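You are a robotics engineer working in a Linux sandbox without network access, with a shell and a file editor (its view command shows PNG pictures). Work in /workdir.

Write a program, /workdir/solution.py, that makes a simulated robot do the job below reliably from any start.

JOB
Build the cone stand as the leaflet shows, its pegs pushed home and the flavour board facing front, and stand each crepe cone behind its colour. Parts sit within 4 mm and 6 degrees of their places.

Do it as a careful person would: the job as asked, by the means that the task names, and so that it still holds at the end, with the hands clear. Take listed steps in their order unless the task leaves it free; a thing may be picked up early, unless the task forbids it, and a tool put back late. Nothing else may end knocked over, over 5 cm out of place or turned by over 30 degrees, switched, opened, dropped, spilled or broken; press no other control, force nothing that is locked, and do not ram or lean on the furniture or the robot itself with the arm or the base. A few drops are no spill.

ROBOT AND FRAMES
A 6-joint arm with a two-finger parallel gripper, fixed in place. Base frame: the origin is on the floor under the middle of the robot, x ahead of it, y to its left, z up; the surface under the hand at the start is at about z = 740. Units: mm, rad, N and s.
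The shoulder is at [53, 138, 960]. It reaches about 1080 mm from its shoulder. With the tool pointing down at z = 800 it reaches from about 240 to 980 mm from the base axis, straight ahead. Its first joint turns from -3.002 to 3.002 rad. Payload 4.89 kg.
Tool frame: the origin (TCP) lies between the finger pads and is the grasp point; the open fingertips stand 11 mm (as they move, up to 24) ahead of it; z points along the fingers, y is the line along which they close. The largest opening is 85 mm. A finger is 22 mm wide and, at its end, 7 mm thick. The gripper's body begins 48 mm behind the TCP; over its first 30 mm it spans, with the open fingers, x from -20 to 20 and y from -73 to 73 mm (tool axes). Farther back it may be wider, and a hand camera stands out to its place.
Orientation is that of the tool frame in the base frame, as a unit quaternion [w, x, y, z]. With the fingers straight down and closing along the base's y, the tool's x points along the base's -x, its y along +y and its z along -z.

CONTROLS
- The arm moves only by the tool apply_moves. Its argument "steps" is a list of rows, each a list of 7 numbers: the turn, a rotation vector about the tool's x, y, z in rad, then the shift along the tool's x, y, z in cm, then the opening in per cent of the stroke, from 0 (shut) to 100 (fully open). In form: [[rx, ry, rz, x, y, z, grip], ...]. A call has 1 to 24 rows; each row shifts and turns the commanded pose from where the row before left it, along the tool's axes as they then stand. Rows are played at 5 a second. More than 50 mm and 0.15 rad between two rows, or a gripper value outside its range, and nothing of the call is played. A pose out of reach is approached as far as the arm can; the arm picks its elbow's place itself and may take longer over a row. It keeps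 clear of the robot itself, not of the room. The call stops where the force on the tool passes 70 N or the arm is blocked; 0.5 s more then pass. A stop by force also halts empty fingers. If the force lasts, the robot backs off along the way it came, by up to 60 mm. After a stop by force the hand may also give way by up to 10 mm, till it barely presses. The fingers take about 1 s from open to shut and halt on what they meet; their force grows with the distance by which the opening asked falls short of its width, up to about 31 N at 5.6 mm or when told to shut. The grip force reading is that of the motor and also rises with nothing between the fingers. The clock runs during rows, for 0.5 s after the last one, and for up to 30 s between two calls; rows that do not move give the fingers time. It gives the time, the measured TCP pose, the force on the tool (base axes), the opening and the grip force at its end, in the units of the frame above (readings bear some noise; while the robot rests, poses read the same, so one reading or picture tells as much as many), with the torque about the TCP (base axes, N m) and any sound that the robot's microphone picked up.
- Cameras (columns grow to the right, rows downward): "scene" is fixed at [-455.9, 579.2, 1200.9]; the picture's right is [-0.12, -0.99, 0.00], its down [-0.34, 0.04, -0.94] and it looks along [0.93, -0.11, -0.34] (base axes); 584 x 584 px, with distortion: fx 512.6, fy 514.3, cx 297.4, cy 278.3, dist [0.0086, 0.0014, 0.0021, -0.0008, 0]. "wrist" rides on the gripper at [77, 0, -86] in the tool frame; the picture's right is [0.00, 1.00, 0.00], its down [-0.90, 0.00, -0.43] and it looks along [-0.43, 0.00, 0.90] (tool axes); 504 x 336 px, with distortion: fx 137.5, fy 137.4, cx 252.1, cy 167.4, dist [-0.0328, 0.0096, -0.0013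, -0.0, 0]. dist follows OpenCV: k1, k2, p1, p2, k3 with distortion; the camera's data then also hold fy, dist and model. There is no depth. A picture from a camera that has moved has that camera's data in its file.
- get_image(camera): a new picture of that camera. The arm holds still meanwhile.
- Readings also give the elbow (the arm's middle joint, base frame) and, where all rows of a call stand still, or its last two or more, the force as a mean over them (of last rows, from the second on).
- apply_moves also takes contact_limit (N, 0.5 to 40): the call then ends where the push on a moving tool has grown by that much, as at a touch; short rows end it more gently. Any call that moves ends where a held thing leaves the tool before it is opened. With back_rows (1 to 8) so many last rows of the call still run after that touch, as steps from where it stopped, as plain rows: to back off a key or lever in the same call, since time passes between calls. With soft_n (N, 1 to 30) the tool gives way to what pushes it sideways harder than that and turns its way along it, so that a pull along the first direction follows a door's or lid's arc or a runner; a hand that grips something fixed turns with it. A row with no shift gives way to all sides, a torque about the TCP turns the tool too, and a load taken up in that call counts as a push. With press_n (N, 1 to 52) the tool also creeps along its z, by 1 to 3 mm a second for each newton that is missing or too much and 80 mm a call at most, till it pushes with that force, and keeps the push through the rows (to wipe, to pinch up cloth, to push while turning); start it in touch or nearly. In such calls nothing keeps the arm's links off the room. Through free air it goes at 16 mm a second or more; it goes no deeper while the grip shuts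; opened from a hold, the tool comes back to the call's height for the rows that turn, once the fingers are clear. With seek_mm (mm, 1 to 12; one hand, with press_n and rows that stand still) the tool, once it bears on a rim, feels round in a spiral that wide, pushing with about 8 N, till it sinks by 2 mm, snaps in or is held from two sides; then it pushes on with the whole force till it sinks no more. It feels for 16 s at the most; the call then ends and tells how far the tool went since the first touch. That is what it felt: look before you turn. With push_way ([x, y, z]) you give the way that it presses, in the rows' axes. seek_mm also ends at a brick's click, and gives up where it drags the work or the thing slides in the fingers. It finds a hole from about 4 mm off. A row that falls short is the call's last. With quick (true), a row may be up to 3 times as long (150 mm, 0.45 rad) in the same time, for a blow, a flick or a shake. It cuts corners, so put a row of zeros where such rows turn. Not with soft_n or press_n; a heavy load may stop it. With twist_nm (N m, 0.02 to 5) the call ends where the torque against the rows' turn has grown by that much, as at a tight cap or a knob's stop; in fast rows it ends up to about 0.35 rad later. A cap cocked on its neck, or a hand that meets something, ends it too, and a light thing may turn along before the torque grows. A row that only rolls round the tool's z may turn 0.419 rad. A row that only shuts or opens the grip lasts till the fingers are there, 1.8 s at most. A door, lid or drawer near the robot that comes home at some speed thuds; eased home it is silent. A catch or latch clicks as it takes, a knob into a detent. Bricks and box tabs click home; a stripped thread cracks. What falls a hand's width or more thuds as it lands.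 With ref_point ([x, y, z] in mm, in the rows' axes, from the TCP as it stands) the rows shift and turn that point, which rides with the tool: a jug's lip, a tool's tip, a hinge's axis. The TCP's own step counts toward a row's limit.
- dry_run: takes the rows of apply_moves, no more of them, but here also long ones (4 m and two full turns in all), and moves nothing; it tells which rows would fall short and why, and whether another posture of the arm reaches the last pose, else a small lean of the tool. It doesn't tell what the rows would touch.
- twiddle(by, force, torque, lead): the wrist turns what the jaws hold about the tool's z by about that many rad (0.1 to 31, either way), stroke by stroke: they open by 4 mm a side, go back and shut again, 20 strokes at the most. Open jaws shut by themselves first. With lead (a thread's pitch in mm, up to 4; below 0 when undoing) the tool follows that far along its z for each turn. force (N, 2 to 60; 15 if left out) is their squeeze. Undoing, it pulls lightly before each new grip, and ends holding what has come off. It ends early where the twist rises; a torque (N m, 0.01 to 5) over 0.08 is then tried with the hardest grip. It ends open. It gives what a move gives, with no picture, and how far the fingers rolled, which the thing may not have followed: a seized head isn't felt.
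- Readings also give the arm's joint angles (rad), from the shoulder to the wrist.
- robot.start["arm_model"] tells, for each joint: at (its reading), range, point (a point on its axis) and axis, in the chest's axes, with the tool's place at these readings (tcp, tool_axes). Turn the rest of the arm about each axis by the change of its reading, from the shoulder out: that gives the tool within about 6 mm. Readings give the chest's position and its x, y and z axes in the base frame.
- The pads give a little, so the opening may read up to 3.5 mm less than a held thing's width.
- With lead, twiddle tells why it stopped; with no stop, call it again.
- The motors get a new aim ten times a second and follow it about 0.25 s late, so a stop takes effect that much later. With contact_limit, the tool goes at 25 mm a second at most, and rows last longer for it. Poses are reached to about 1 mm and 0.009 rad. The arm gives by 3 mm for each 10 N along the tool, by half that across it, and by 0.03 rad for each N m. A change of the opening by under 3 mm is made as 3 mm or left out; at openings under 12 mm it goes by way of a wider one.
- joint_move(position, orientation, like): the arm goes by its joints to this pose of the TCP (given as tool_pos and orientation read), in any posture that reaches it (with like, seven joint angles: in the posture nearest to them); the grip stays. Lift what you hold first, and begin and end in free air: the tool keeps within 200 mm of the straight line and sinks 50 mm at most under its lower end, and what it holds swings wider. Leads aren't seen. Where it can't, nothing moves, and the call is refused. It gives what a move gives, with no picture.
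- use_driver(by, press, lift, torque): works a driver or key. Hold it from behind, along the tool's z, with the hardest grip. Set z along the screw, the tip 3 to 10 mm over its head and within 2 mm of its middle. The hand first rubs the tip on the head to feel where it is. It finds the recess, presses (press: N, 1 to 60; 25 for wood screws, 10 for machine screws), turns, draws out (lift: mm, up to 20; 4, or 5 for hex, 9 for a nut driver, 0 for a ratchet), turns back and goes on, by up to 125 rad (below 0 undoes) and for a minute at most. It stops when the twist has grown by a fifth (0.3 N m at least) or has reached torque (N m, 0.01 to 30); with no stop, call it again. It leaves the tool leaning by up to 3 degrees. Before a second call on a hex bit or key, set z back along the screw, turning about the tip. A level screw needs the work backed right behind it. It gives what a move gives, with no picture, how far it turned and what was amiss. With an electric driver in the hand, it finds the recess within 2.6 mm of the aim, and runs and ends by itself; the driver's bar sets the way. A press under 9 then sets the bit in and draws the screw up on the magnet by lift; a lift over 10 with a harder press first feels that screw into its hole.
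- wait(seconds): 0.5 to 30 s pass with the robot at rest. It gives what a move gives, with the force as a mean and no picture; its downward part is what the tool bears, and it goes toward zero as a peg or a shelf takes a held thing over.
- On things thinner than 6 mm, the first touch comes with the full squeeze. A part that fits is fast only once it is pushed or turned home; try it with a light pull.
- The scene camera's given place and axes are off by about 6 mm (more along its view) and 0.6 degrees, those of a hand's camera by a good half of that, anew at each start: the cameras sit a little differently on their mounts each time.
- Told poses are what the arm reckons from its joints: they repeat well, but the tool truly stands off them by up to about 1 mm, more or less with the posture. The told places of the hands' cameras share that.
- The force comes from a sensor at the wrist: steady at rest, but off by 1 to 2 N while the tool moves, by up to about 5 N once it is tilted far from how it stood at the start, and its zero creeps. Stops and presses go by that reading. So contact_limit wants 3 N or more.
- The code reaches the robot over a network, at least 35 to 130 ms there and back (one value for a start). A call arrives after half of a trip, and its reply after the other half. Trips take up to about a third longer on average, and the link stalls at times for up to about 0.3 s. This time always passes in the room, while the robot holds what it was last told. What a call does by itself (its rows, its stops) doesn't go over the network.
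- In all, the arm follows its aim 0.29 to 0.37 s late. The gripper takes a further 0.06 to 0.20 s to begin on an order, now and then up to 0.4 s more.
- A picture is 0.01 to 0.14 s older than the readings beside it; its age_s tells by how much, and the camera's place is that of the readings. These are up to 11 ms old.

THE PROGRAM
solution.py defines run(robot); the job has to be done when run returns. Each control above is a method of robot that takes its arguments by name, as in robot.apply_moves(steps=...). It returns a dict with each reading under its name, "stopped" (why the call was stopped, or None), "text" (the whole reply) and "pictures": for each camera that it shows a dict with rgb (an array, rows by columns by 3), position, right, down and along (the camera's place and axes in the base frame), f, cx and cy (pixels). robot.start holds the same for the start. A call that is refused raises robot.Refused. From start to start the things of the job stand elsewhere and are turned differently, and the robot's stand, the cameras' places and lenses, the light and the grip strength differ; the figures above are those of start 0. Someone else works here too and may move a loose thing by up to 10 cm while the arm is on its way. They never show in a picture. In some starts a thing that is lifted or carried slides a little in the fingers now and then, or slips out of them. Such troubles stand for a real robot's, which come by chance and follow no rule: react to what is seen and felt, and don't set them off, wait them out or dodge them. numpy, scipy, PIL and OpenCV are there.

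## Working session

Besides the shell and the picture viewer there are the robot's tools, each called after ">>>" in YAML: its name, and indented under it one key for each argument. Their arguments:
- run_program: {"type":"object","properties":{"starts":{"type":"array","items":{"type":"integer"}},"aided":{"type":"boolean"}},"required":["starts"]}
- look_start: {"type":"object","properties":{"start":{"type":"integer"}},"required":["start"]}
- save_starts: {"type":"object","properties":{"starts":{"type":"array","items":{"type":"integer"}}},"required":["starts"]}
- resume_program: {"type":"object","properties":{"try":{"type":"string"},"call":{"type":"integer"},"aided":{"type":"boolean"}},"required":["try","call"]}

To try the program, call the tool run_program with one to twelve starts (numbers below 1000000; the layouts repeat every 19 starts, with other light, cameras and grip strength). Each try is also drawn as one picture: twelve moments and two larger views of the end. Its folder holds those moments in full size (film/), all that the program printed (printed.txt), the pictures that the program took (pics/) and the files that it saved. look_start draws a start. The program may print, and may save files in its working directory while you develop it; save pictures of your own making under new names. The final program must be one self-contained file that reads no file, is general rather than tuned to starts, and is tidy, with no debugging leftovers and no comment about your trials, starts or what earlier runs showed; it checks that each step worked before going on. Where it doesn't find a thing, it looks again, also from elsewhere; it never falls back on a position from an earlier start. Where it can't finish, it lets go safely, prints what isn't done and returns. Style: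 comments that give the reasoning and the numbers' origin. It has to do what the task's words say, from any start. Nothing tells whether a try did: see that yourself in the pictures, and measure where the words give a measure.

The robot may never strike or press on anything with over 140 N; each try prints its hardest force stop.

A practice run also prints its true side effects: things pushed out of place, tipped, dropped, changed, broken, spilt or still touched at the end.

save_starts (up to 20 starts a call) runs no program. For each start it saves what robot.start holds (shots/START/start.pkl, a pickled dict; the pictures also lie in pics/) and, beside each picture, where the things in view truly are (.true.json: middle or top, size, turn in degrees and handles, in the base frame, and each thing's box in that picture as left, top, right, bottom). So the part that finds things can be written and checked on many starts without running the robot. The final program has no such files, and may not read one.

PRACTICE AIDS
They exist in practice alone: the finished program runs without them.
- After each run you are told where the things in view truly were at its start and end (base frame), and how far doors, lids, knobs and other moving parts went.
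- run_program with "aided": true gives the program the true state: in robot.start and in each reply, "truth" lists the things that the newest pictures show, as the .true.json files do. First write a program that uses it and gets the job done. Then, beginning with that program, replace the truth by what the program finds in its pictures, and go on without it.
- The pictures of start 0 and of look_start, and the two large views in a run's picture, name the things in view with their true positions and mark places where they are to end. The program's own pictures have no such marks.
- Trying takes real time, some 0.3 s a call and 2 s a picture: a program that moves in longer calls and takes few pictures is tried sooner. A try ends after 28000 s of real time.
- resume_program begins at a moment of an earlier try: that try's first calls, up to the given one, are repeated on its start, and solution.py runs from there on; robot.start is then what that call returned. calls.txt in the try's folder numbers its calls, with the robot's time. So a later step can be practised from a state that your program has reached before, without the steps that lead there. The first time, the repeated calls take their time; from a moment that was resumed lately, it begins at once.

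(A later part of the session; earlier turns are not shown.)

```bash
cd /workdir && wc -l src/*.py && cat src/f_job.py
```

```text
   397 src/a_geometry.py
   544 src/b_vision.py
   166 src/c_arm.py
   437 src/d_scene.py
   280 src/e_plan.py
   496 src/f_job.py
  2320 total


# -------------------------------------------------------------------------------------- job

def slanted(end, rise):
    """Turns a long part about one of its ends so that the other one rises by so much."""
    return pose(end, rise / 2 / (end @ end) * np.cross(UP, end)) @ pose(-end)


class Job(Planner):
    """Takes the parts and puts them in their seats."""
    ATTEMPTS = 12  # for one step; each regrip and each search after a drop counts as one

    # ---------------------------------------------------------------------------- taking

    def choose(self, name, seat):
        """The loose part for this seat: one that has fallen, else the nearest."""
        for thing in self.loose:
            if not thing.known:
                self.search(thing)
        parts = [t for t in self.loose if t.name == name]
        unread = [t for t in parts if not t.colour
                  and (name == "cone" or name == "board" and self.upright(t))]
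        if unread:
            place = np.mean([t.place for t in unread], 0)
            views = self.look_around(place, 230 if name == "board" else 300, 130)
            for thing in unread:
                thing.known = self.spot(thing, views)
            if name == "board":
                self.read_board(unread[0], views)
            else:
                self.read_cones(unread, views)
            trace("colours", *[t.colour for t in unread])
            if not all(t.known and t.colour for t in unread):
                for thing in unread:
                    thing.colour = None
                raise Trouble(f"the colours of the {name} could not be read")
        if name == "cone":
            board = next(t for t in self.built if t.name == "board")
            parts = [t for t in parts
                     if t.colour == board.colour[round(seat[0, 3] / HOLE_PITCH) + 1]]
        if not parts:
            self.survey()
            raise Trouble(f"a {name} is missing")
        return min(parts, key=lambda t: (self.upright(t),
                                         norm(t.place - (self.plinth.at @ seat)[:3, 3])))

    def approach(self, thing, seat):
        """Comes down over the part in two stages, measuring it at each, till it is seen to stay
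        where it is. Returns the grip, and the way back from it that clears the part."""
        for _ in range(5):
            grip = self.plan(thing, seat)
            self.arm.opening = grip.opening
            skin = put(inv(grip.tool), thing.shape.skin)
            back = pose((skin[abs(skin[:, 0]) < 20, 2].min() - 8 - tip_reach(grip.opening)) * UP)
            # Right over the board the camera would see only its edge.
            aside = -40 * thing.at[:3, 1] * (thing.name == "board" and grip.width < 10)
            for height, slack in ((70, 8), (0, 3)):
                before = thing.at @ grip.tool
                view = self.look_from(shifted(before @ back, height * UP + aside))
                if not self.spot(thing, [view]):
                    thing.known = False
                    raise Trouble(f"the {thing.name} is no longer where it was")
                if thing.name == "cone" and not thing.colour:
                    raise Trouble("the cones have been moved")
                if norm(put(thing.at @ grip.tool, X * 30) - put(before, X * 30)) > slack:
                    break
            else:
                return grip, back
        raise Trouble(f"the {thing.name} could not be measured")

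    def close(self, grip):
        """Closes the fingers and returns their width. A cone is felt for in steps, each from
        open, as the jaws leave out small changes. 1.1 N holds it without sliding; the nearer
        the opening comes to the one that would crush it, the less force is made do with."""
        arm = self.arm
        if not grip.shut:
            return arm.grip(0)
        for more, enough in ((.7, 1.8), (.3, 1.1), (.1, .9), (-.1, .5)):
            arm.grip(grip.shut + more)
            trace("closing", arm.opening, arm.width, arm.reading["gripper_force"])
            if arm.reading["gripper_force"] >= enough:
                return arm.width
            arm.grip(grip.opening)
        return arm.grip(grip.shut - .3)

    def shove(self, tool, stroke):
        arm = self.arm
        arm.opening = 0.
        self.travel(shifted(tool, 50 * UP))
        # A shelf tips at under 1 N, so 4 N means that it has met something.
        if arm.go(tool, step=5, contact_limit=4):
            arm.go(shifted(tool, stroke), step=5, contact_limit=4)
        arm.by(pose(50 * UP - 3 * stroke / norm(stroke)), step=10)

    def take(self, thing, seat):
        arm = self.arm
        try:
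            grip, back = self.approach(thing, seat)
        except NoGrip:
            shove = thing.name == "shelf" and lean_of(thing.at) > 1 and self.plan_shove(thing)
            if shove:
                self.shove(*shove)
            raise
        tool = thing.at @ grip.tool
        thing.known = False  # till it is held, as the fingers may upset it
        arm.move(tool @ back, step=20)
        if not arm.go(tool, step=5, contact_limit=6):
            if norm((arm.at - tool)[:3, 3]) > 3:
                raise Trouble(f"the fingers met something on their way to the {thing.name}")
            arm.by(pose(2 * UP))  # off the table: the fingertips advance as they shut
        width = self.close(grip)
        trace("gripped", width, arm.reading["gripper_force"], arm.force)
        if not grip.width - 2.5 < width < grip.widest:
            raise Trouble(f"the fingers missed the {thing.name}")
        self.loose.remove(thing)
        left_behind = thing.copy()
        self.held, self.grip, self.hold = thing, grip, inv(arm.at) @ thing.at
        self.square()
        thing.known, thing.sunk, arm.least_width = True, 0., grip.width - 2.6
        arm.move(shifted(arm.aim, min(LIFTS[thing.name], 80) * UP), step=10)
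        trace("lifted", arm.width, arm.force)
        # A cone is held too lightly for the fingers to feel whether it has come along.
        view = self.look()
        if not self.see_held(view) and agreement([left_behind], [view], self.things) > SURE:
            raise Dropped(f"the {thing.name} has stayed behind")

    def release(self, known):
        """Books the held part as loose, at the pose in which it left the fingers."""
        thing, self.held, self.arm.least_width = self.held, None, -np.inf
        thing.at, thing.known = self.arm.at @ self.hold, known
        self.loose.append(thing)
        return thing

    def let_go(self, known=True):
        self.release(known)
        self.arm.grip(self.grip.widest + 3.5)
        self.arm.move(self.arm.aim @ pose((self.grip.pads[2, 3] - 57) * UP), step=8)

    def set_down(self, at):
        """Puts the held part down for the time being. It is looked at anew before it is used."""
        # A cone that goes back into the tray starts with its tip over its hole.
        above = shifted(at, (90 if self.held.name == "cone" and lean_of(at) < .1 else 25) * UP)
        self.see_held(self.look_from(above @ inv(self.hold)))
        self.bring(above, step=10)
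        if self.bring(shifted(at, 8 * UP), step=5, contact_limit=3):
            self.poke(shifted(at, -12 * UP * (self.held.name != "cone")), 3)
        self.arm.by(pose(self.arm.force.clip(0, 3) * UP / 3))
        self.let_go(known=False)

    # --------------------------------------------------------------------------- placing

    def tool_for(self, seat, offset=(0, 0, 0)):
        """The tool pose that puts the held part at the seat, plus an offset in the stand's axes."""
        return self.plinth.at @ pose(offset) @ seat @ inv(self.hold)

    def miss(self, seat):
        """How far the held part stands from its seat, in the stand's axes."""
        return (inv(self.plinth.at) @ self.arm.at @ self.hold - seat)[:3, 3]

    def hover(self, seat, offset):
        """Brings the held part near its seat, and measures both till neither changes."""
        for extra in (40, 0, 0, 0, 0):
            goal = self.tool_for(seat, offset + extra * UP)
            if goal[2, 2] > -.5:
                raise Trouble(f"the {self.held.name} has swung in the fingers")
            view = self.look_from(goal)
            self.see_held(view)
            if not self.see_stand([view]):
                self.see_stand(self.look_around(self.plinth.place, 440))
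            elif not extra and norm((self.tool_for(seat, offset) - goal)[:3, 3]) < 1.5:
                return
        raise Trouble(f"the {self.held.name} could not be lined up")

    def bring(self, at, **options):
        """Moves the held part to this pose."""
        return self.arm.by(at @ inv(self.arm.at @ self.hold), **options)

    def poke(self, at, limit=4):
        """Moves the held part slowly to this pose, and tells whether it met nothing."""
        return self.bring(at, step=1.5, contact_limit=limit)

    def expect(self, seat, slack=4):
        """Checks that the held part has come to rest at its seat."""
        trace("after", self.miss(seat), self.arm.force, self.arm.torque)
        if norm(self.miss(seat)) > slack:
            self.arm.by(pose(35 * UP), step=4)
            raise Trouble(f"the {self.held.name} did not go home")

    def near_end(self, end):
        """Of the held part's two ends, the one toward the camera."""
        return max(end, -end, key=lambda e: put(self.hold, e)[0])

    def dip(self, start, end, by):
        """Centres the held part's lower end at its start pose, and lowers it from there."""
        arm = self.arm
        arm.move(shifted(start @ inv(self.hold), 6 * UP), step=10)
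        arm.centre(put(self.hold, end), put(start, end))
        trace("centred", put(inv(start) @ arm.at @ self.hold, end) - end, turn_of(inv(start) @ arm.at @ self.hold))
        return self.poke(shifted(arm.at @ self.hold, by))

    def find_groove(self, seat, lean, end, across, line_up):
        """Dips one corner of a plate into its groove, 4.5 mm short of the groove's end. The
        groove is 1.2 mm wider than the plate, so tries 0.8 mm apart can't step over it.
        Returns the pose in which the plate's foot is level with the rim."""
        for i, side in enumerate((0, .8, -.8, 1.6, -1.6, 2.4, -2.4)):
            if i in (0, 1, 3, 5):
                line_up()
            rim = self.plinth.at @ seat @ pose(side * across + GROOVE_DEPTH * UP, lean)
            start = rim @ pose(5 * UP - 4.5 * end / norm(end)) @ slanted(end, 15)
            if self.dip(start, end, -(9.5 if norm(lean) else 12) * rim[:3, 2]):
                return rim
            self.arm.by(pose(12 * UP), step=4)
        raise Trouble(f"the {self.held.name} did not find its groove")

    def set_cheek(self, seat):
        """One corner first, then to that end of the groove, then level and down."""
        rim = self.find_groove(seat, 0 * X, 70 * Y, X,
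                               lambda: self.hover(seat, (GROOVE_DEPTH + 14) * UP))
        self.bring(rim @ pose(.8 * Y - 7 * UP) @ slanted(70 * Y, 13), step=2)
        trace("wall", self.miss(seat), self.arm.force, self.arm.torque)
        self.poke(rim @ pose(1.2 * Y - 8 * UP), 6)
        self.poke(rim @ pose(-(GROOVE_DEPTH + 6) * UP), 8)
        self.expect(seat)

    def set_shelf(self, seat):
        """Onto one tenon after the other: the cheeks have play in their grooves, so the first
        one leans along when the second slot is brought over its tenon."""
        end = self.near_end(CHEEK_X * X)
        firsts, seconds = [0, .7, -.7, 1.4, -1.4], [0, .7, -.7, 1.4, -1.4]
        while firsts and seconds:
            self.hover(seat, (TENON_HEIGHT + 14) * UP + 55 * np.sign(seat[1, 3]) * Y)
            top = self.plinth.at @ seat @ pose(TENON_HEIGHT * UP)
            second = top @ pose(seconds[0] * X)
            hold = self.hold
            if not (self.dip(top @ pose((firsts[0], 0, 3)) @ slanted(end, 9), end, -9 * UP)
                    and self.has_kept(hold)):
                firsts.pop(0)
            elif not (self.poke(second @ pose(-6 * UP) @ slanted(end, 9))
                      and self.poke(second @ pose(-7 * UP)) and self.has_kept(hold)):
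                seconds.pop(0)
            else:
                self.poke(top @ pose(-(TENON_HEIGHT + 5) * UP), 8)
                return self.expect(seat)
            self.arm.by(pose(14 * UP), step=4)
        raise Trouble("the shelf did not find its tenons")

    def has_kept(self, hold):
        """A shelf whose end lands on a tenon turns in the pads before the force stops the move:
        by about 0.04 rad, where one that only rubs on the tenon turns by 0.01 at most."""
        self.see_held(self.look())
        return norm(turn_of(inv(hold) @ self.hold)) < .02

    def set_peg(self, seat):
        """Feels for the shelf with the peg, and slides it along the shelf till it binds. Its
        shank is 21 mm long, so it starts 25 mm out."""
        arm, out = self.arm, seat[:3, 0]
        self.hover(seat, 27 * out + 14 * UP)
        if self.poke(self.plinth.at @ pose(25 * out - 8 * UP) @ seat, 3):
            arm.by(pose(self.plinth.at[:3, :3] @ (8 * out)), step=4)
            raise Trouble("the peg did not meet the shelf")
        height = self.miss(seat)[2]
        trace("height", height)
        self.hold = self.hold @ pose(-height * UP)
        pads = self.grip.pads[:3, 3]
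        arm.centre(pads, put(self.tool_for(seat, 25 * out + .5 * UP), pads))
        # The stand begins to slide at about 6 N.
        self.poke(self.plinth.at @ pose(-1 * out + .5 * UP) @ seat, 4)
        trace("pushed", self.miss(seat))
        if self.miss(seat) @ out > 19:
            arm.by(pose(self.plinth.at[:3, :3] @ (12 * out)), step=3)
            raise Trouble("the peg did not enter its hole")

    def set_board(self, seat):
        """Leaning, the board goes 4.5 mm into its groove, where it stands by itself."""
        def line_up():
            # Seen edge-on, the board's height in the fingers is unsure by 5 mm. So it is felt,
            # on the strip of the plinth in front of the groove.
            self.hover(seat, (GROOVE_DEPTH + 14) * UP - 20 * Y)
            strip = self.plinth.at @ seat @ pose(GROOVE_DEPTH * UP - 5.5 * Y, LEAN)
            self.bring(shifted(strip, 12 * UP), step=6)
            if self.poke(shifted(strip, -12 * UP)):
                raise Trouble("the board did not meet the plinth")
            error = self.miss(seat)[2] - GROOVE_DEPTH - 4 * LEAN[0]
            trace("felt", error)
            self.hold = self.hold @ pose(-error * UP)
            self.arm.by(pose(11 * UP), step=4)

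        end = self.near_end(90 * X)
        rim = self.find_groove(seat @ pose(-.45 * Y), LEAN, end, Y, line_up)
        self.bring(rim @ pose(end / 150 - 4.5 * UP) @ slanted(end, 13), step=2)
        trace("wall", self.miss(seat), self.arm.force, self.arm.torque)
        self.poke(rim @ pose(end / 110 - 4.5 * UP), 6)
        trace("in", self.miss(seat), self.arm.force, self.arm.torque)

    def set_cone(self, seat):
        """The tip has 16 mm to spare all round, and the cone centres itself as it sinks."""
        self.hover(seat, (CONE_SINKS + 12) * UP)
        self.arm.move(self.tool_for(seat, 25 * UP), step=8, contact_limit=3)
        self.see_held(self.look())
        self.poke(self.plinth.at @ pose(-1 * UP) @ seat, 3)
        self.expect(seat, 7)

    # ------------------------------------------------------------- pressing and checking

    def flat_hand(self, seat):
        """A function that gives the pose of the hand at a seat, with its fingertips at a point
        of the seat's frame and closing along its x, the way round that suits the last joint."""
        def tool(tips, width=0, yaw=QUARTER):
            return self.plinth.at @ seat @ Grip(0, width, tips, yaw).tool

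        if abs(self.arm.posture(tool(0 * X))[1]) < 2.6:
            return tool
        return lambda tips, width=0: tool(tips, width, -QUARTER)

    def press_peg(self, peg, seat):
        """The stand is too light to take the push, so the fingers pinch the peg's head against
        the tenon. They pass over the shank, and follow the middle of what is between them.
        The peg is home when their opening is that of head and tenon together."""
        arm, tool, home = self.arm, self.flat_hand(seat), PEG_HEAD[1] - PEG_HEAD[0] + 9
        proud = max((inv(self.plinth.at @ seat) @ peg.at)[0, 3], 0)

        def pinch(proud):
            return tool((PEG_HEAD[1] + (proud - home) / 2, 0, 9.5), home)

        arm.opening = home + proud + 14
        self.see_stand([self.look_from(shifted(pinch(proud), 25 * UP))])
        arm.move(shifted(pinch(proud), 15 * UP), step=10)
        arm.move(pinch(proud), step=3, contact_limit=6)
        for left in np.linspace(proud, 0, int(proud / 3.5) + 2):
            arm.opening = home + left
            arm.move(pinch(left), rest=2)
        width = arm.grip(0)
        trace("pinched", proud, width, arm.reading["gripper_force"], arm.force)
        arm.grip(width + 10)
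        arm.move(shifted(arm.aim, 30 * UP), step=10)
        return abs(width - home) < 2.5

    def press_board(self, board, seat):
        """With shut fingers, pushes the board upright so that it sinks, and presses on both of
        its ends to feel their height. An end that rides on the rim is pushed off it."""
        arm, tool, top = self.arm, self.flat_hand(seat), BOARD_HEIGHT

        def nudge(start, end):
            self.travel(tool((*start, top + 30)))
            arm.move(tool((*start, top + 3)), step=5, contact_limit=4)
            arm.go(tool((*end, top + 3)), step=2, contact_limit=4)
            arm.move(tool((*np.add(start, end) / 2, top + 30)), step=8)

        def height(x):
            arm.move(tool((x, -9, top + 30)), step=15)
            if arm.go(tool((x, -9, top + 8)), step=5, contact_limit=4):
                arm.go(tool((x, -9, top - 4)), step=2, contact_limit=6)
            felt = (arm.at - tool((x, -9, top)))[2, 3]
            arm.move(tool((x, -9, top + 30)), step=10)
            return felt

        arm.opening = 0.
        self.see_stand([self.look_from(tool((0, -36, top + 60)))])
        # A finger is 22 mm wide, and the two are 14 mm thick together.
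        nudge((0, -36), (0, -16.5))
        for _ in range(2):
            left, right = height(-60), height(60)
            trace("board top", left, right)
            if abs(left - right) < 5:
                break
            side = np.sign(right - left)
            trace("BOARD HIGH", left, right)
            nudge((side * 110, -9), (side * 96.5, -9))
        return max(abs(left), abs(right)) < 2.5

    def sits(self, thing, seat, views=None):
        """Whether the part is seen in its seat."""
        if not views:
            views = [self.look_from(shifted(self.arm.aim, 15 * UP))]
            self.see_stand(views)
        trial, others = thing.copy(self.plinth.at @ seat), self.without(thing)
        unmoved = agreement([trial], views, others)
        score = fit([trial], views, others, (3, 3, 3, .03, .03, .03), frame=level(trial.middle))
        shift, turn = trial.offset(self.plinth.at @ seat)
        trace("sits", unmoved, score, shift, turn)
        shift[2] /= thing.shape.rough  # seen from above, a cone's height is unsure
        return unmoved > max(SEEN, score - .1) or score > SEEN and norm(shift) < 4.5 and turn < .09

    def nearly_seated(self, thing, seat):
        """Whether a loose part lies so near its seat that at most a push is lacking."""
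        shift, turn = thing.offset(self.plinth.at @ seat)
        middle, slack, slant = {"peg": ((8.5, 0, 0), (11, 2.5, 3), .15),
                                "board": ((0, -4, 7), (6, 8, 10), .3)}.get(thing.name, (0, 3, .08))
        return turn < slant and all(abs(shift @ (self.plinth.at @ seat)[:3, :3] - middle) < slack)

    def unbuild(self, thing):
        trace("UNBUILD", thing.name)
        self.built.remove(thing)
        self.loose.append(thing)
        thing.known = False

    def review(self):
        """Looks the stand over, and takes back steps whose parts have been upset. Only those of
        the kind that came last can be: the others are held by what came after them."""
        exposed = [t for t in self.built
                   if t.name == self.built[-1].name and t.name in ("cheek", "shelf", "cone")]
        if exposed:
            views = self.look_around(self.plinth.place, 400)
            self.see_stand(views)
            for thing in exposed:
                if not self.sits(thing, STEPS[thing.step][1], views):
                    self.unbuild(thing)

    # ----------------------------------------------------------------------------- steps

    def open_steps(self):
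        return sorted(set(range(len(STEPS))) - {thing.step for thing in self.built})

    def attempt(self, step):
        """Brings a part to this step's seat, or to a stop on its way there."""
        name, seat = STEPS[step]
        thing = self.held or self.choose(name, seat)
        if self.held or not self.nearly_seated(thing, seat):
            if not self.held:
                self.take(thing, seat)
            seat, stop = self.destination(seat)
            if seat is None:
                return self.set_down(stop)
            getattr(self, "set_" + name)(seat)
            self.let_go()
        self.loose.remove(thing)
        self.built.append(thing)
        thing.step, done = step, False
        try:
            done = getattr(self, "press_" + name, self.sits)(thing, seat)
        finally:
            if done:
                thing.at = self.plinth.at @ seat
            else:
                self.unbuild(thing)

    def recover(self, trouble):
        """Gets the hand clear after a failed attempt."""
        arm = self.arm
        if isinstance(trouble, Dropped) and self.held:
            if self.held.name != "cone" or not self.see_held(self.look()):
                thing = self.release(known=False)
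                thing.at = shifted(thing.at, (self.table - thing.skin[:, 2].min()) * UP)
        if not self.held and self.gaps(arm.at, arm.width, arm.width, self.obstacles()).min() < 60:
            arm.grip(min(arm.width + 8, 85))
            arm.go(arm.pulled_in(shifted(arm.aim @ pose(-30 * UP), 60 * UP)), step=15)

    def build(self):
        """Works through the open steps, and looks the stand over after a drop and at the end."""
        self.survey()
        attempts, reviews, trouble = [0] * len(STEPS), 0, None
        while self.open_steps():
            step = self.open_steps()[0]
            attempts[step] += 1
            if attempts[step] > self.ATTEMPTS:
                raise Trouble(f"the {STEPS[step][0]} could not be put in its place")
            try:
                if trouble:
                    last, trouble = trouble, None
                    self.recover(last)
                    if isinstance(last, Dropped):
                        self.review()
                        step = self.open_steps()[0]
                self.attempt(step)
                if not self.open_steps() and reviews < 2:
                    reviews += 1
                    self.review()
            except Trouble as error:
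                trace("DROPPED" if isinstance(error, Dropped) else "TROUBLE", STEPS[step][0], error, self.arm.at[:3, 3])
                trouble = error

    def withdraw(self):
        """Puts down what is still held, and takes the hand back to where it began."""
        try:
            self.recover(None)
            if self.held:
                holes = [at for at in self.holes if self.held.name == "cone"
                         and not self.is_taken(self.held.copy(at))]
                self.set_down(self.easiest(self.held, holes[0], self.grip, self.obstacles(),
                                           tool=inv(self.hold))[1] if holes else self.as_it_hangs())
            self.travel(tool_pose(self.arm.robot.start))
        except Trouble as trouble:
            self.recover(trouble)


def run(robot):
    job = Job(robot)
    for stage in (job.build, job.withdraw):
        try:
            stage()
        except Exception as error:  # whatever ends the job, the hand still has to get clear
            trace("STOPPED", __import__("traceback").format_exc())
            print(f"Stopped early: {error}.")
    lacking = [STEPS[step][0] for step in job.open_steps()]
    print(f"Not in place: {', '.join(lacking)}." if lacking else "The stand is built and filled.")
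```

```bash
cd /workdir && cat src/c_arm.py
```

```text
# -------------------------------------------------------------------------------------- arm

DOWN = pose(turn=(0, np.pi, 0))


def down(place, yaw, tilt=0.):
    """The tool pointing down, with the camera on the side opposite to the heading yaw. A tilt
    about the closing line swings the fingers toward that heading."""
    return level(place, yaw) @ DOWN @ pose(turn=(0, -tilt, 0))


class Arm:
    """Moves the tool to poses of the base frame, and takes the hand camera's pictures."""
    ROLL_LIMIT = 3.02  # the last joint turns 3.054 rad either way
    BEND = .3  # rad that the elbow keeps from straight, where the arm gets slow and soft
    FOLDED = 230.  # the wrist comes no nearer to the shoulder than this
    GIRTH = 62.  # radius of a ball round each housing of the wrist
    HAND = hand_points(85)

    def __init__(self, robot):
        self.robot, self.mount = robot, Mount()
        self.reading = robot.start
        self.aim = self.at
        self.opening = 85.
        self.walls = []
        self.least_width = -np.inf  # if the fingers are closer than this, their part is gone
        self.random = np.random.default_rng(0)  # so that a repeated look is from elsewhere
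        model = robot.start["arm_model"]
        points, axes = np.array(model["point"]), np.array(model["axis"])

        def between(a, b, axis):
            return norm(np.cross(b - a, axis))

        self.root = points[0] + robot.start["chest position"]
        self.offset = (points[5] - points[0]) @ axes[1]
        self.span = np.cos(self.BEND / 2) * (between(points[1], points[3], axes[1])
                                             + between(points[3], points[4], axes[1]))
        self.wrist = abs((points[6] - points[5]) @ axes[5])
        self.hand = between(points[5], np.array(model["tcp"]), axes[5])

    @property
    def at(self):
        return tool_pose(self.reading)

    @property
    def width(self):
        return self.reading["width"]

    @property
    def force(self):
        return np.array(self.reading["contact_force"])

    def posture(self, tool):
        """For a tool pose: the first joint's angle, the last one's, how much farther the arm
        could go if it keeps 25 mm from the walls, and the middles of the wrist's housings and
        of the forearm's end."""
        centre = tool[:3, 3] - self.hand * tool[:3, 2] - self.root
        swing = (np.arctan2(centre[1], centre[0])
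                 - np.arcsin(min(self.offset / norm(centre[:2]), 1)))
        side = heading(swing + np.pi / 2)
        out = np.cross(tool[:3, 2], side)
        out /= norm(out)
        roll = np.arctan2(out @ tool[:3, 1], -out @ tool[:3, 0])
        end = centre - self.offset * side - self.wrist * out
        links = self.root + [centre, centre - self.wrist * out, end,
                             end + 80 * (UP - heading(swing))]
        hand = put(tool, self.HAND)
        spare = [far - 25 - max(max(links[:, :2] @ way) + self.GIRTH, (hand[:, :2] @ way).max())
                 for way, far in self.walls]
        return swing, roll, min([self.span - norm(end)] + spare), links

    def can_reach(self, tool):
        _, roll, spare, links = self.posture(tool)
        return spare > 0 and norm(links[2] - self.root) > self.FOLDED and abs(roll) < self.ROLL_LIMIT

    def pulled_in(self, tool):
        """The pose, drawn toward the robot as far as is needed to reach it."""
        inward = (self.root - tool[:3, 3]) * (1, 1, 0)
        for _ in range(200):
            if self.posture(tool)[2] > 0:
                break
            tool = shifted(tool, 3 * inward / norm(inward))
        return tool

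    def split(self, tool):
        """The tool's heading, counted the way the last joint can go, and its lean."""
        lean = Rotation.align_vectors(tool[:3, 2], -UP)[0]
        upright = lean.as_matrix().T @ tool[:3, :3]
        swing, roll = self.posture(tool)[:2]
        yaw = swing - roll + wrap(np.arctan2(-upright[1, 0], -upright[0, 0]) - swing + roll)
        return yaw, lean.as_rotvec()

    def way(self, goal, step):
        """Poses along the straight way to the goal. The lean is blended in the base frame, so
        the wrist goes straight too and stays in reach. Long ways start and end at half speed."""
        (yaw, lean), (end_yaw, end_lean) = self.split(self.aim), self.split(goal)
        line = goal[:3, 3] - self.aim[:3, 3]
        n = int(max(norm(line) / step, (abs(end_yaw - yaw) + norm(end_lean - lean)) / .135)) + 1
        shares = np.r_[0, .5, np.ones(n - 1), .5] if step > 20 else np.r_[0, np.ones(n)]
        return [pose(self.aim[:3, 3] + f * line, lean + f * (end_lean - lean))
                @ down(0 * UP, yaw + f * (end_yaw - yaw)) for f in np.cumsum(shares) / n]

    def play(self, rows, **options):
        grip = float(np.clip(self.opening / .85, 0, 100))
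        for i in range(0, len(rows), 24):
            steps = [[*map(float, row), grip] for row in rows[i:i + 24]]
            try:
                self.reading = self.robot.apply_moves(steps=steps, **options)
            except self.robot.Refused as refusal:
                self.aim = self.at
                raise Trouble(f"a move was refused ({refusal})") from refusal
            stopped = self.reading["stopped"] or ""
            gone = "left the tool" in stopped or self.width < self.least_width
            if gone or stopped:
                self.aim = self.at  # after a stop the robot goes on from where it stands
                if gone:
                    raise Dropped("the part slipped out of the fingers")
                return False
        return True

    def go(self, goal, step=40., rest=0, **options):
        """Moves straight to the goal, step mm a row. Tells whether it got there unstopped."""
        way = self.way(goal, step)
        changes = [inv(last) @ at for last, at in zip(way, way[1:])] + [np.eye(4)] * rest
        there = self.play([[*turn_of(c), *c[:3, 3] / 10] for c in changes], **options)
        miss = inv(goal) @ self.at
        if not there or norm(miss[:3, 3]) > 8 or norm(turn_of(miss)) > .04:
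            trace("short", miss[:3, 3], turn_of(miss), self.posture(goal)[:3], np.array(self.reading["joint angles"]), self.reading["text"][-200:].replace("\n", " ")) if there else 0
            self.aim = self.at
            return False
        # Rows are relative, so the reckoned aim is drawn toward the readings lest it drift;
        # only by a part, as a single reading may lie 0.5 mm or 0.0045 rad off the aim.
        free = norm(miss[:3, 3]) < 1.5 or not options
        self.aim = goal @ pose(.3 * free * miss[:3, 3], .3 * free * turn_of(miss))
        return True

    def move(self, goal, **options):
        if not self.go(goal, **options):
            raise Trouble(f"a move was cut short ({self.reading['stopped']})")

    def by(self, motion, **options):
        """Moves the tool from where it stands by a motion given in the base frame."""
        self.aim = self.at
        return self.go(motion @ self.aim, **options)

    def centre(self, point, target):
        """Brings a point that rides on the tool to within 0.2 mm of the plumb line through the
        target. Steps under 1 mm are not followed, so each correction is made as a small hop."""
        for _ in range(5):
            miss = target - put(self.at, point)
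            if norm(miss[:2]) < .2 and abs(miss[2]) < 1:
                break
            hop = np.array([miss + 4 * UP, 0 * UP, -4 * UP, 0 * UP]) @ self.at[:3, :3] / 10
            self.play(np.c_[0 * hop, hop])
        self.aim = self.at

    def grip(self, opening):
        self.opening = opening
        self.play([np.zeros(6)])
        return self.width

    def look(self):
        picture = self.robot.get_image(camera="wrist")["pictures"]["wrist"]
        return View(picture, self.reading, self.mount)
```

```bash
cd /workdir && cat src/a_geometry.py
```

```text
"""Builds the cone stand in the leaflet's order and fills it with the crepe cones.

Every part is found by its colours in the hand camera and then measured by fitting the edges
of its shape. Each part is measured again just before it is gripped, in the fingers, and
after it is let go. All places of the stand are reckoned from the plinth, whose board groove
marks the front. Units: mm, rad, N. Poses are 4 x 4 matrices.
"""
import copy
import itertools

import cv2
import numpy as np
from scipy.ndimage import gaussian_filter1d
from scipy.optimize import linear_sum_assignment
from scipy.spatial import KDTree
from scipy.spatial.distance import cdist
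from scipy.spatial.transform import Rotation

X, Y, UP = np.eye(3)


class Trouble(Exception):
    """A step has gone wrong in a way that calls for another attempt, or for stopping."""


class Dropped(Trouble):
    """The part has slipped out of the fingers."""


class NoGrip(Trouble):
    """The part lies so that the hand can't take it."""


# ------------------------------------------------------------------------------------ poses

def pose(place=(0, 0, 0), turn=(0, 0, 0)):
    """The pose with this origin and this rotation vector."""
    m = np.eye(4)
    m[:3, :3] = Rotation.from_rotvec(np.array(turn, float)).as_matrix()
    m[:3, 3] = place
    return m


def level(place, yaw=0.):
    return pose(place, (0, 0, yaw))


def inv(m):
    return np.linalg.inv(m)


def put(m, points):
    return np.asarray(points, float) @ m[:3, :3].T + m[:3, 3]


def shifted(m, by):
    """The pose moved along the base's axes."""
    return pose(by) @ m


def turn_of(m):
    return Rotation.from_matrix(m[:3, :3]).as_rotvec()


def yaw_of(m):
    return np.arctan2(m[1, 0], m[0, 0])


def lean_of(m):
    return np.arccos(np.clip(m[2, 2], -1, 1))


def wrap(angle):
    return (angle + np.pi) % (2 * np.pi) - np.pi


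def heading(yaw):
    return np.array([np.cos(yaw), np.sin(yaw), 0.])


def norm(v, axis=None):
    return np.linalg.norm(v, axis=axis)


def turned(m, count):
    """The pose, turned about its own z in so many even steps."""
    return [m @ level(0, 2 * np.pi * i / count) for i in range(count)]


def blend(poses):
    """The mean of poses that lie close together."""
    return pose(np.mean([m[:3, 3] for m in poses], 0),
                Rotation.from_matrix([m[:3, :3] for m in poses]).mean().as_rotvec())


# ----------------------------------------------------------------------------------- shapes

def oblong(x, y, length, width, cut=0.):
    """The outline of a rectangle round (x, y), with its corners cut off if asked."""
    a, b = length / 2, width / 2
    if cut:
        half = [(a - cut, -b), (a, cut - b), (a, b - cut), (a - cut, b)]
    else:
        half = [(a, -b), (a, b)]
    return np.vstack([half, -np.array(half)]) + (x, y)


def circle(x, y, radius, n=24):
    t = np.arange(n) * 2 * np.pi / n
    return np.c_[x + radius * np.cos(t), y + radius * np.sin(t)]


def spread(length, step):
    """Fractions along an edge, about a step apart and clear of its rounded ends."""
    n = max(1, int((length - 2) / step))
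    return .5 + (np.arange(n) - (n - 1) / 2) * step / length


# Stands an outline drawn in (y, z) upright, with its thickness along x.
UPRIGHT = np.array([[0., 0, 1, 0], [1, 0, 0, 0], [0, 1, 0, 0], [0, 0, 0, 1]])


class Prism:
    """An outline with holes, drawn out from one height to another."""
    CELLS = 4  # per mm, in the raster that tells what is solid

    def __init__(self, loops, low, high, frame=np.eye(4), top_only=False):
        self.loops = [np.array(loop, float) for loop in loops]
        self.frame, self.top_only = frame, top_only
        self.low = np.r_[self.loops[0].min(0), low]
        self.high = np.r_[self.loops[0].max(0), high]
        size = np.ceil((self.high - self.low)[:2] * self.CELLS).astype(int) + 2
        self.raster = np.zeros(size[::-1], np.uint8)
        for i, loop in enumerate(self.loops):
            corners = np.round((loop - self.low[:2]) * self.CELLS).astype(np.int32)
            cv2.fillPoly(self.raster, [corners], int(i == 0))

    def hides(self, points, eye):
        """Which of the points lie behind the prism as seen from the eye."""
        back = inv(self.frame)
        start = put(back, points)
        ray = put(back, eye) - start
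        ray[abs(ray) < 1e-9] = 1e-9
        t0, t1 = (self.low - start) / ray, (self.high - start) / ray
        enter = np.maximum(np.minimum(t0, t1).max(1), 0)
        leave = np.minimum(np.maximum(t0, t1).min(1), 1)
        hit = enter < leave
        t = enter[hit, None] + (leave - enter)[hit, None] * np.linspace(.01, .99, 24)
        at = start[hit, None, :2] + t[..., None] * ray[hit, None, :2] - self.low[:2]
        cell = np.round(at * self.CELLS).astype(int)
        hit[hit] = self.raster[cell[..., 1], cell[..., 0]].any(1)
        return hit

    def edges(self, step):
        """Points on the edges, each with the edge's direction and a way out of the solid."""
        rows = []
        low, high = self.low[2], self.high[2]
        for k, loop in enumerate(self.loops):
            side = np.roll(loop, -1, 0) - loop
            length = norm(side, 1)
            along = side / length[:, None]
            sense = np.sign(np.sum(loop[:, 0] * side[:, 1] - loop[:, 1] * side[:, 0]))
            out = (-sense if k else sense) * np.c_[along[:, 1], -along[:, 0]]
            for i, corner in enumerate(loop):
                for z, up in ((high, 1),) if self.top_only else ((high, 1), (low, -1)):
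                    if length[i] > 2.5:
                        rows += [[*(corner + f * side[i]), z, *along[i], 0, *out[i], up]
                                 for f in spread(length[i], step)]
                # Short edges get their points closer, as they alone fix a plate seen edge-on.
                if k == 0 and not self.top_only and out[i] @ out[i - 1] < .8:
                    rows += [[*corner, low + f * (high - low), 0, 0, 1, *(out[i] + out[i - 1]), 0]
                             for f in spread(high - low, min(step, (high - low) / 12))]
        rows = np.array(rows).reshape(-1, 3, 3) @ self.frame[:3, :3].T
        rows[:, 0] += self.frame[:3, 3]
        return rows

    def face(self):
        """Points 4 mm apart on the upper end face."""
        cells = np.argwhere(self.raster[::4 * self.CELLS, ::4 * self.CELLS])[:, ::-1]
        return put(self.frame, np.c_[4 * cells + self.low[:2], np.full(len(cells), self.high[2])])


class Shape:
    """A part made of prisms. Its origin is the middle of its underside."""
    rough = 1.

    def __init__(self, *prisms, step=3.):
        self.prisms = prisms
        if step:
            self.rows = np.vstack([p.edges(step) for p in prisms])
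            self.skin = np.vstack([self.rows[:, 0]] + [p.face() for p in prisms])
            self.middle = (self.skin.min(0) + self.skin.max(0)) / 2

    def edges(self, eye):
        return self.rows

    def hides(self, points, eye):
        return np.any([p.hides(points, eye) for p in self.prisms], 0)


class ConeShape:
    """A crepe cone, with its origin at its tip. Its outline depends on where the eye is."""
    RIM, SLEEVE, TOP = 129., 104., 139.
    rough = 2.  # its rim waves by 2 mm, so edges are matched twice as loosely

    def __init__(self):
        self.skin = np.vstack([self.ring(z, 36, 0)[:, 0] for z in np.arange(self.RIM, 0, -8)]
                              + [np.c_[circle(0, 0, r), np.full(24, z)]
                                 for r, z in ((19, self.RIM + 6), (8, self.TOP))])
        self.middle = self.TOP / 2 * UP
        self.cream = np.vstack([np.c_[circle(0, 0, r, 12), np.full(12, self.TOP - .6 * r)]
                                for r in (3, 6, 9)])
        self.crepe = np.vstack([np.c_[circle(0, 0, r), np.full(24, z)] for r, z in (
            (24.6, 109), (25, 116), (25.4, 123), (23, self.RIM))])

    def radius(self, z):
        return np.interp(z, [0, self.SLEEVE, self.RIM], [2, 23.8, 25.2])

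    def ring(self, z, n, up):
        out = np.c_[circle(0, 0, 1, n), np.zeros(n)]
        return np.stack([out * self.radius(z) + z * UP, np.cross(UP, out), out + up * UP], 1)

    def edges(self, eye):
        rows = [self.ring(self.RIM, 48, 1), self.ring(self.SLEEVE, 36, 0)]
        slope = .21
        z = np.arange(4, self.RIM - 4, 3.)
        # The line of sight grazes the flank where the flank's normal is square to it.
        grazing = (self.radius(0) + slope * eye[2]) / max(norm(eye[:2]), 1e-6)
        if abs(grazing) < .9:
            for side in (-1, 1):
                out = heading(np.arctan2(eye[1], eye[0]) + side * np.arccos(grazing))
                at = self.radius(z)[:, None] * out + z[:, None] * UP
                rows.append(np.stack(np.broadcast_arrays(at, UP + slope * out, 2 * out), 1))
        return np.vstack(rows)

    def hides(self, points, eye):
        far = norm(eye - points, 1)[:, None]
        ray = (eye - points) / far
        nearest = -(points[:, :2] * ray[:, :2]).sum(1) / ((ray[:, :2] ** 2).sum(1) + 1e-9)
        at_rim = (self.RIM - 1 - points[:, 2]) / np.where(abs(ray[:, 2]) < 1e-6, 1e-6, ray[:, 2])
        t = np.c_[at_rim, nearest[:, None] + np.linspace(-30, 30, 13)].clip(1, far)
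        at = points[:, None] + t[..., None] * ray[:, None]
        inside = (at[..., 2] > 0) & (at[..., 2] < self.RIM)
        return (inside & (norm(at[..., :2], 2) < self.radius(at[..., 2]) - .3)).any(1)


# The kit's measures, from close pictures of its parts. In the plinth's frame x runs to the
# right and y to the back, as seen from the stand's front.
PLINTH_TOP = 26.
GROOVE_DEPTH = 18.
CHEEK_X, CHEEK_Y, BOARD_Y = 112., 10., -76.
TENON_Y, TENON_HEIGHT = 37., 30.
SHOULDERS = (92., 132.)  # front and back, over the cheek's foot
SHELF_THICK = 12.
HOLE_PITCH = 68.
PEG_HEAD = (2.5, 18.5)  # its span along the peg's x; the shank points to -x
BOARD_HEIGHT = 58.


def cheek_outline():
    """The stepped outline of a cheek and the two peg holes in its tenons."""
    outline, holes = [(-70, 0), (70, 0)], []
    for y, z in ((TENON_Y, SHOULDERS[1]), (-TENON_Y, SHOULDERS[0])):
        top = z + TENON_HEIGHT
        outline += [(69.7 if y > 0 else 0, z), (y + 12.9, z), (y + 12.9, top - 3.2),
                    (y + 9.7, top), (y - 9.7, top), (y - 12.9, top - 3.2), (y - 12.9, z),
                    (0 if y > 0 else -69.7, z)]
        holes.append(oblong(y, z + 16.7, 11.5, 11.2))
    return [outline] + holes


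PLINTH = Shape(Prism([oblong(0, 0, 280, 180), oblong(0, BOARD_Y, 180.9, 8.6)]
                     + [oblong(x, CHEEK_Y, 9.1, 139.9) for x in (-CHEEK_X, CHEEK_X)],
                     0, PLINTH_TOP, top_only=True), step=4.)
CHEEK = Shape(Prism(cheek_outline(), -4.3, 4.3, UPRIGHT), step=5.)
SHELF = Shape(Prism([oblong(0, 0, 290, 55.9, 3)]
                    + [oblong(x, 0, 10.2, 27.4) for x in (-CHEEK_X, CHEEK_X)]
                    + [circle(x, 0, 18.2) for x in (-HOLE_PITCH, 0, HOLE_PITCH)],
                    0, SHELF_THICK))
PEG = Shape(Prism([oblong(10.5, 0, 15.4, 15.2)], 0, 15.9),
            Prism([[(2.8, -4.9), (2.8, 4.9), (-13.5, 4.9), (-18, 2.6), (-18, -2.6), (-13.5, -4.9)]],
                  0, 7.2), step=1.5)
BOARD = Shape(Prism([oblong(0, 0, 180, 8)], 0, BOARD_HEIGHT))
CONE = ConeShape()
RACK = Shape(Prism([oblong(0, 0, 96, 160)], 0, 20))
HOLDER = Shape(Prism([oblong(0, 0, 120, 40)], 0, 20))
TRAY_HOLES = [(x, y) for x in (-75, 0, 75) for y in (-37, 37)]
TRAY = Shape(Prism([oblong(0, 0, 224, 144)] + [circle(*hole, 18.2) for hole in TRAY_HOLES], 70, 80),
             *[Prism([oblong(x, 0, 6, 144)], 0, 70) for x in (-109, 109)], step=5.)
LEAFLET = Shape(Prism([oblong(0, 150, 420, 300)], -2, 0, pose(turn=(1.06, 0, 0))), step=8.)


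def lying(shape, about=X, angle=0.):
    """The pose of a part that is turned so, and rests on z = 0 with its middle over the origin."""
    at = pose(turn=angle * about)
    return shifted(at, (*-put(at, shape.middle)[:2], -put(at, shape.skin)[:, 2].min()))


QUARTER = np.pi / 2
RESTS = {  # the ways in which each kind of part stays on a table
    "cheek": [lying(CHEEK, Y, a) for a in (QUARTER, -QUARTER)],
    "shelf": [lying(SHELF)] + [lying(SHELF, X, a) for a in (QUARTER, -QUARTER)],
    "peg": [lying(PEG), lying(PEG, Y, QUARTER)]
    + [lying(PEG, X, a) for a in (QUARTER, -QUARTER, np.pi)],
    "board": [lying(BOARD)] + [lying(BOARD, about, a) for about in (X, Y)
                               for a in (QUARTER, -QUARTER)] + [lying(BOARD, X, np.pi)],
    "cone": [lying(CONE, Y, QUARTER - .2)]}


def tip_reach(opening):
    """How far the fingertips stand ahead of the TCP: they swing on links of 57.5 mm, which
    gives the stated 11 mm when open and 24 mm when shut."""
    return np.sqrt(57.5 ** 2 - (opening / 2 - 5.7) ** 2) - 33


def hand_shape(opening):
    """The gripper in the tool's frame, grown by about 2 mm, to mask it in pictures."""
    half, tip = opening / 2, tip_reach(opening)
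    prisms = [Prism([[(-45, -150), (45, -150), (45, -80), (22, -52), (-22, -52), (-45, -80)]],
                    -23, 23, UPRIGHT)]
    for side in (-1, 1):
        pad = [(half + 1, tip + 2), (half + 16, tip + 2), (half + 16, tip - 40),
               (half + 1, tip - 40)]
        links = [(half - 1, tip - 36), (half + 35, tip - 43), (75, -90), (0, -90), (3, -75)]
        prisms += [Prism([np.array(pad) * (side, 1)], -13, 13, UPRIGHT),
                   Prism([np.array(links) * (side, 1)], -21, 21, UPRIGHT)]
    return Shape(*prisms, step=None)


def hand_boxes(width, opening):
    """The room that the hand takes up between two openings, as boxes in the tool's frame that
    are mirrored in y: x from, x to, y from, y to, z from, z to."""
    inner, half, tip = width / 2, opening / 2, tip_reach(width)
    return np.array([(-11, 11, inner, half + 8, tip - 6, tip),  # fingertip
                     (-11.5, 11.5, inner, half + 14, tip - 38, tip - 6),  # finger
                     (-18, 18, half, half + 32, tip - 55, tip - 38),  # its links
                     (-18, 18, 0, min(half + 45, 73), tip - 70, tip - 55),
                     (-20, 20, 0, 73, -103, tip - 70),
                     (-40, 40, 0, 40, -250, -103),  # body
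                     (-58, -20, 0, 20, -122, -80),  # box on its back
                     (40, 104, 0, 16, -130, -84)])  # camera


def box_gaps(boxes, tool, points, floor):
    """How far each of the hand's boxes is from the points and from the floor's height."""
    low, high = boxes[:, ::2], boxes[:, 1::2]
    at = put(inv(tool), points)
    at = at[at[:, 2] < 35]
    at[:, 1] = abs(at[:, 1])
    beyond = np.maximum(low - at[:, None], at[:, None] - high)
    gaps = (norm(beyond.clip(0), 2) + beyond.max(2).clip(None, 0)).min(0, initial=99)
    rise = np.array([tool[2, 0], -abs(tool[2, 1]), tool[2, 2]])
    return np.minimum(gaps, tool[2, 3] + np.minimum(low * rise, high * rise).sum(1) - floor)


def hand_points(opening):
    """Points all through the hand, its corners among them, in the tool's frame."""
    half = np.array([point for box in hand_boxes(opening, opening) for point in itertools.product(
        *np.linspace(box[::2], box[1::2], 3).T)])
    return np.vstack([half, half * (1, -1, 1)])


class Thing:
    """A part with the pose at which it was last seen, and how deep it stands in a holder."""

    def __init__(self, name, shape, at, sunk=0.):
        self.name, self.shape, self.at, self.sunk = name, shape, at, sunk
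        self.known = True  # false while its pose is only a guess
        self.colour = None  # of a cone; of the board, its three colours from left to right
        self.step = None  # of the leaflet, once it is built in

    @property
    def place(self):
        return self.at[:3, 3]

    @property
    def middle(self):
        return put(self.at, self.shape.middle)

    @property
    def skin(self):
        return put(self.at, self.shape.skin)

    def copy(self, at=None):
        return Thing(self.name, self.shape, self.at if at is None else at, self.sunk)

    def alike(self, at=None):
        """The poses in which it looks and serves the same as in this one."""
        at = self.at if at is None else at
        return turned(at, {"shelf": 2, "cone": 24}.get(self.name, 1))

    def offset(self, at):
        """How far it is shifted and turned from a pose."""
        shift = self.middle - put(at, self.shape.middle)
        if self.name == "cone":
            return shift, lean_of(inv(at) @ self.at)
        return shift, min(norm(turn_of(inv(at) @ m)) for m in self.alike())
```

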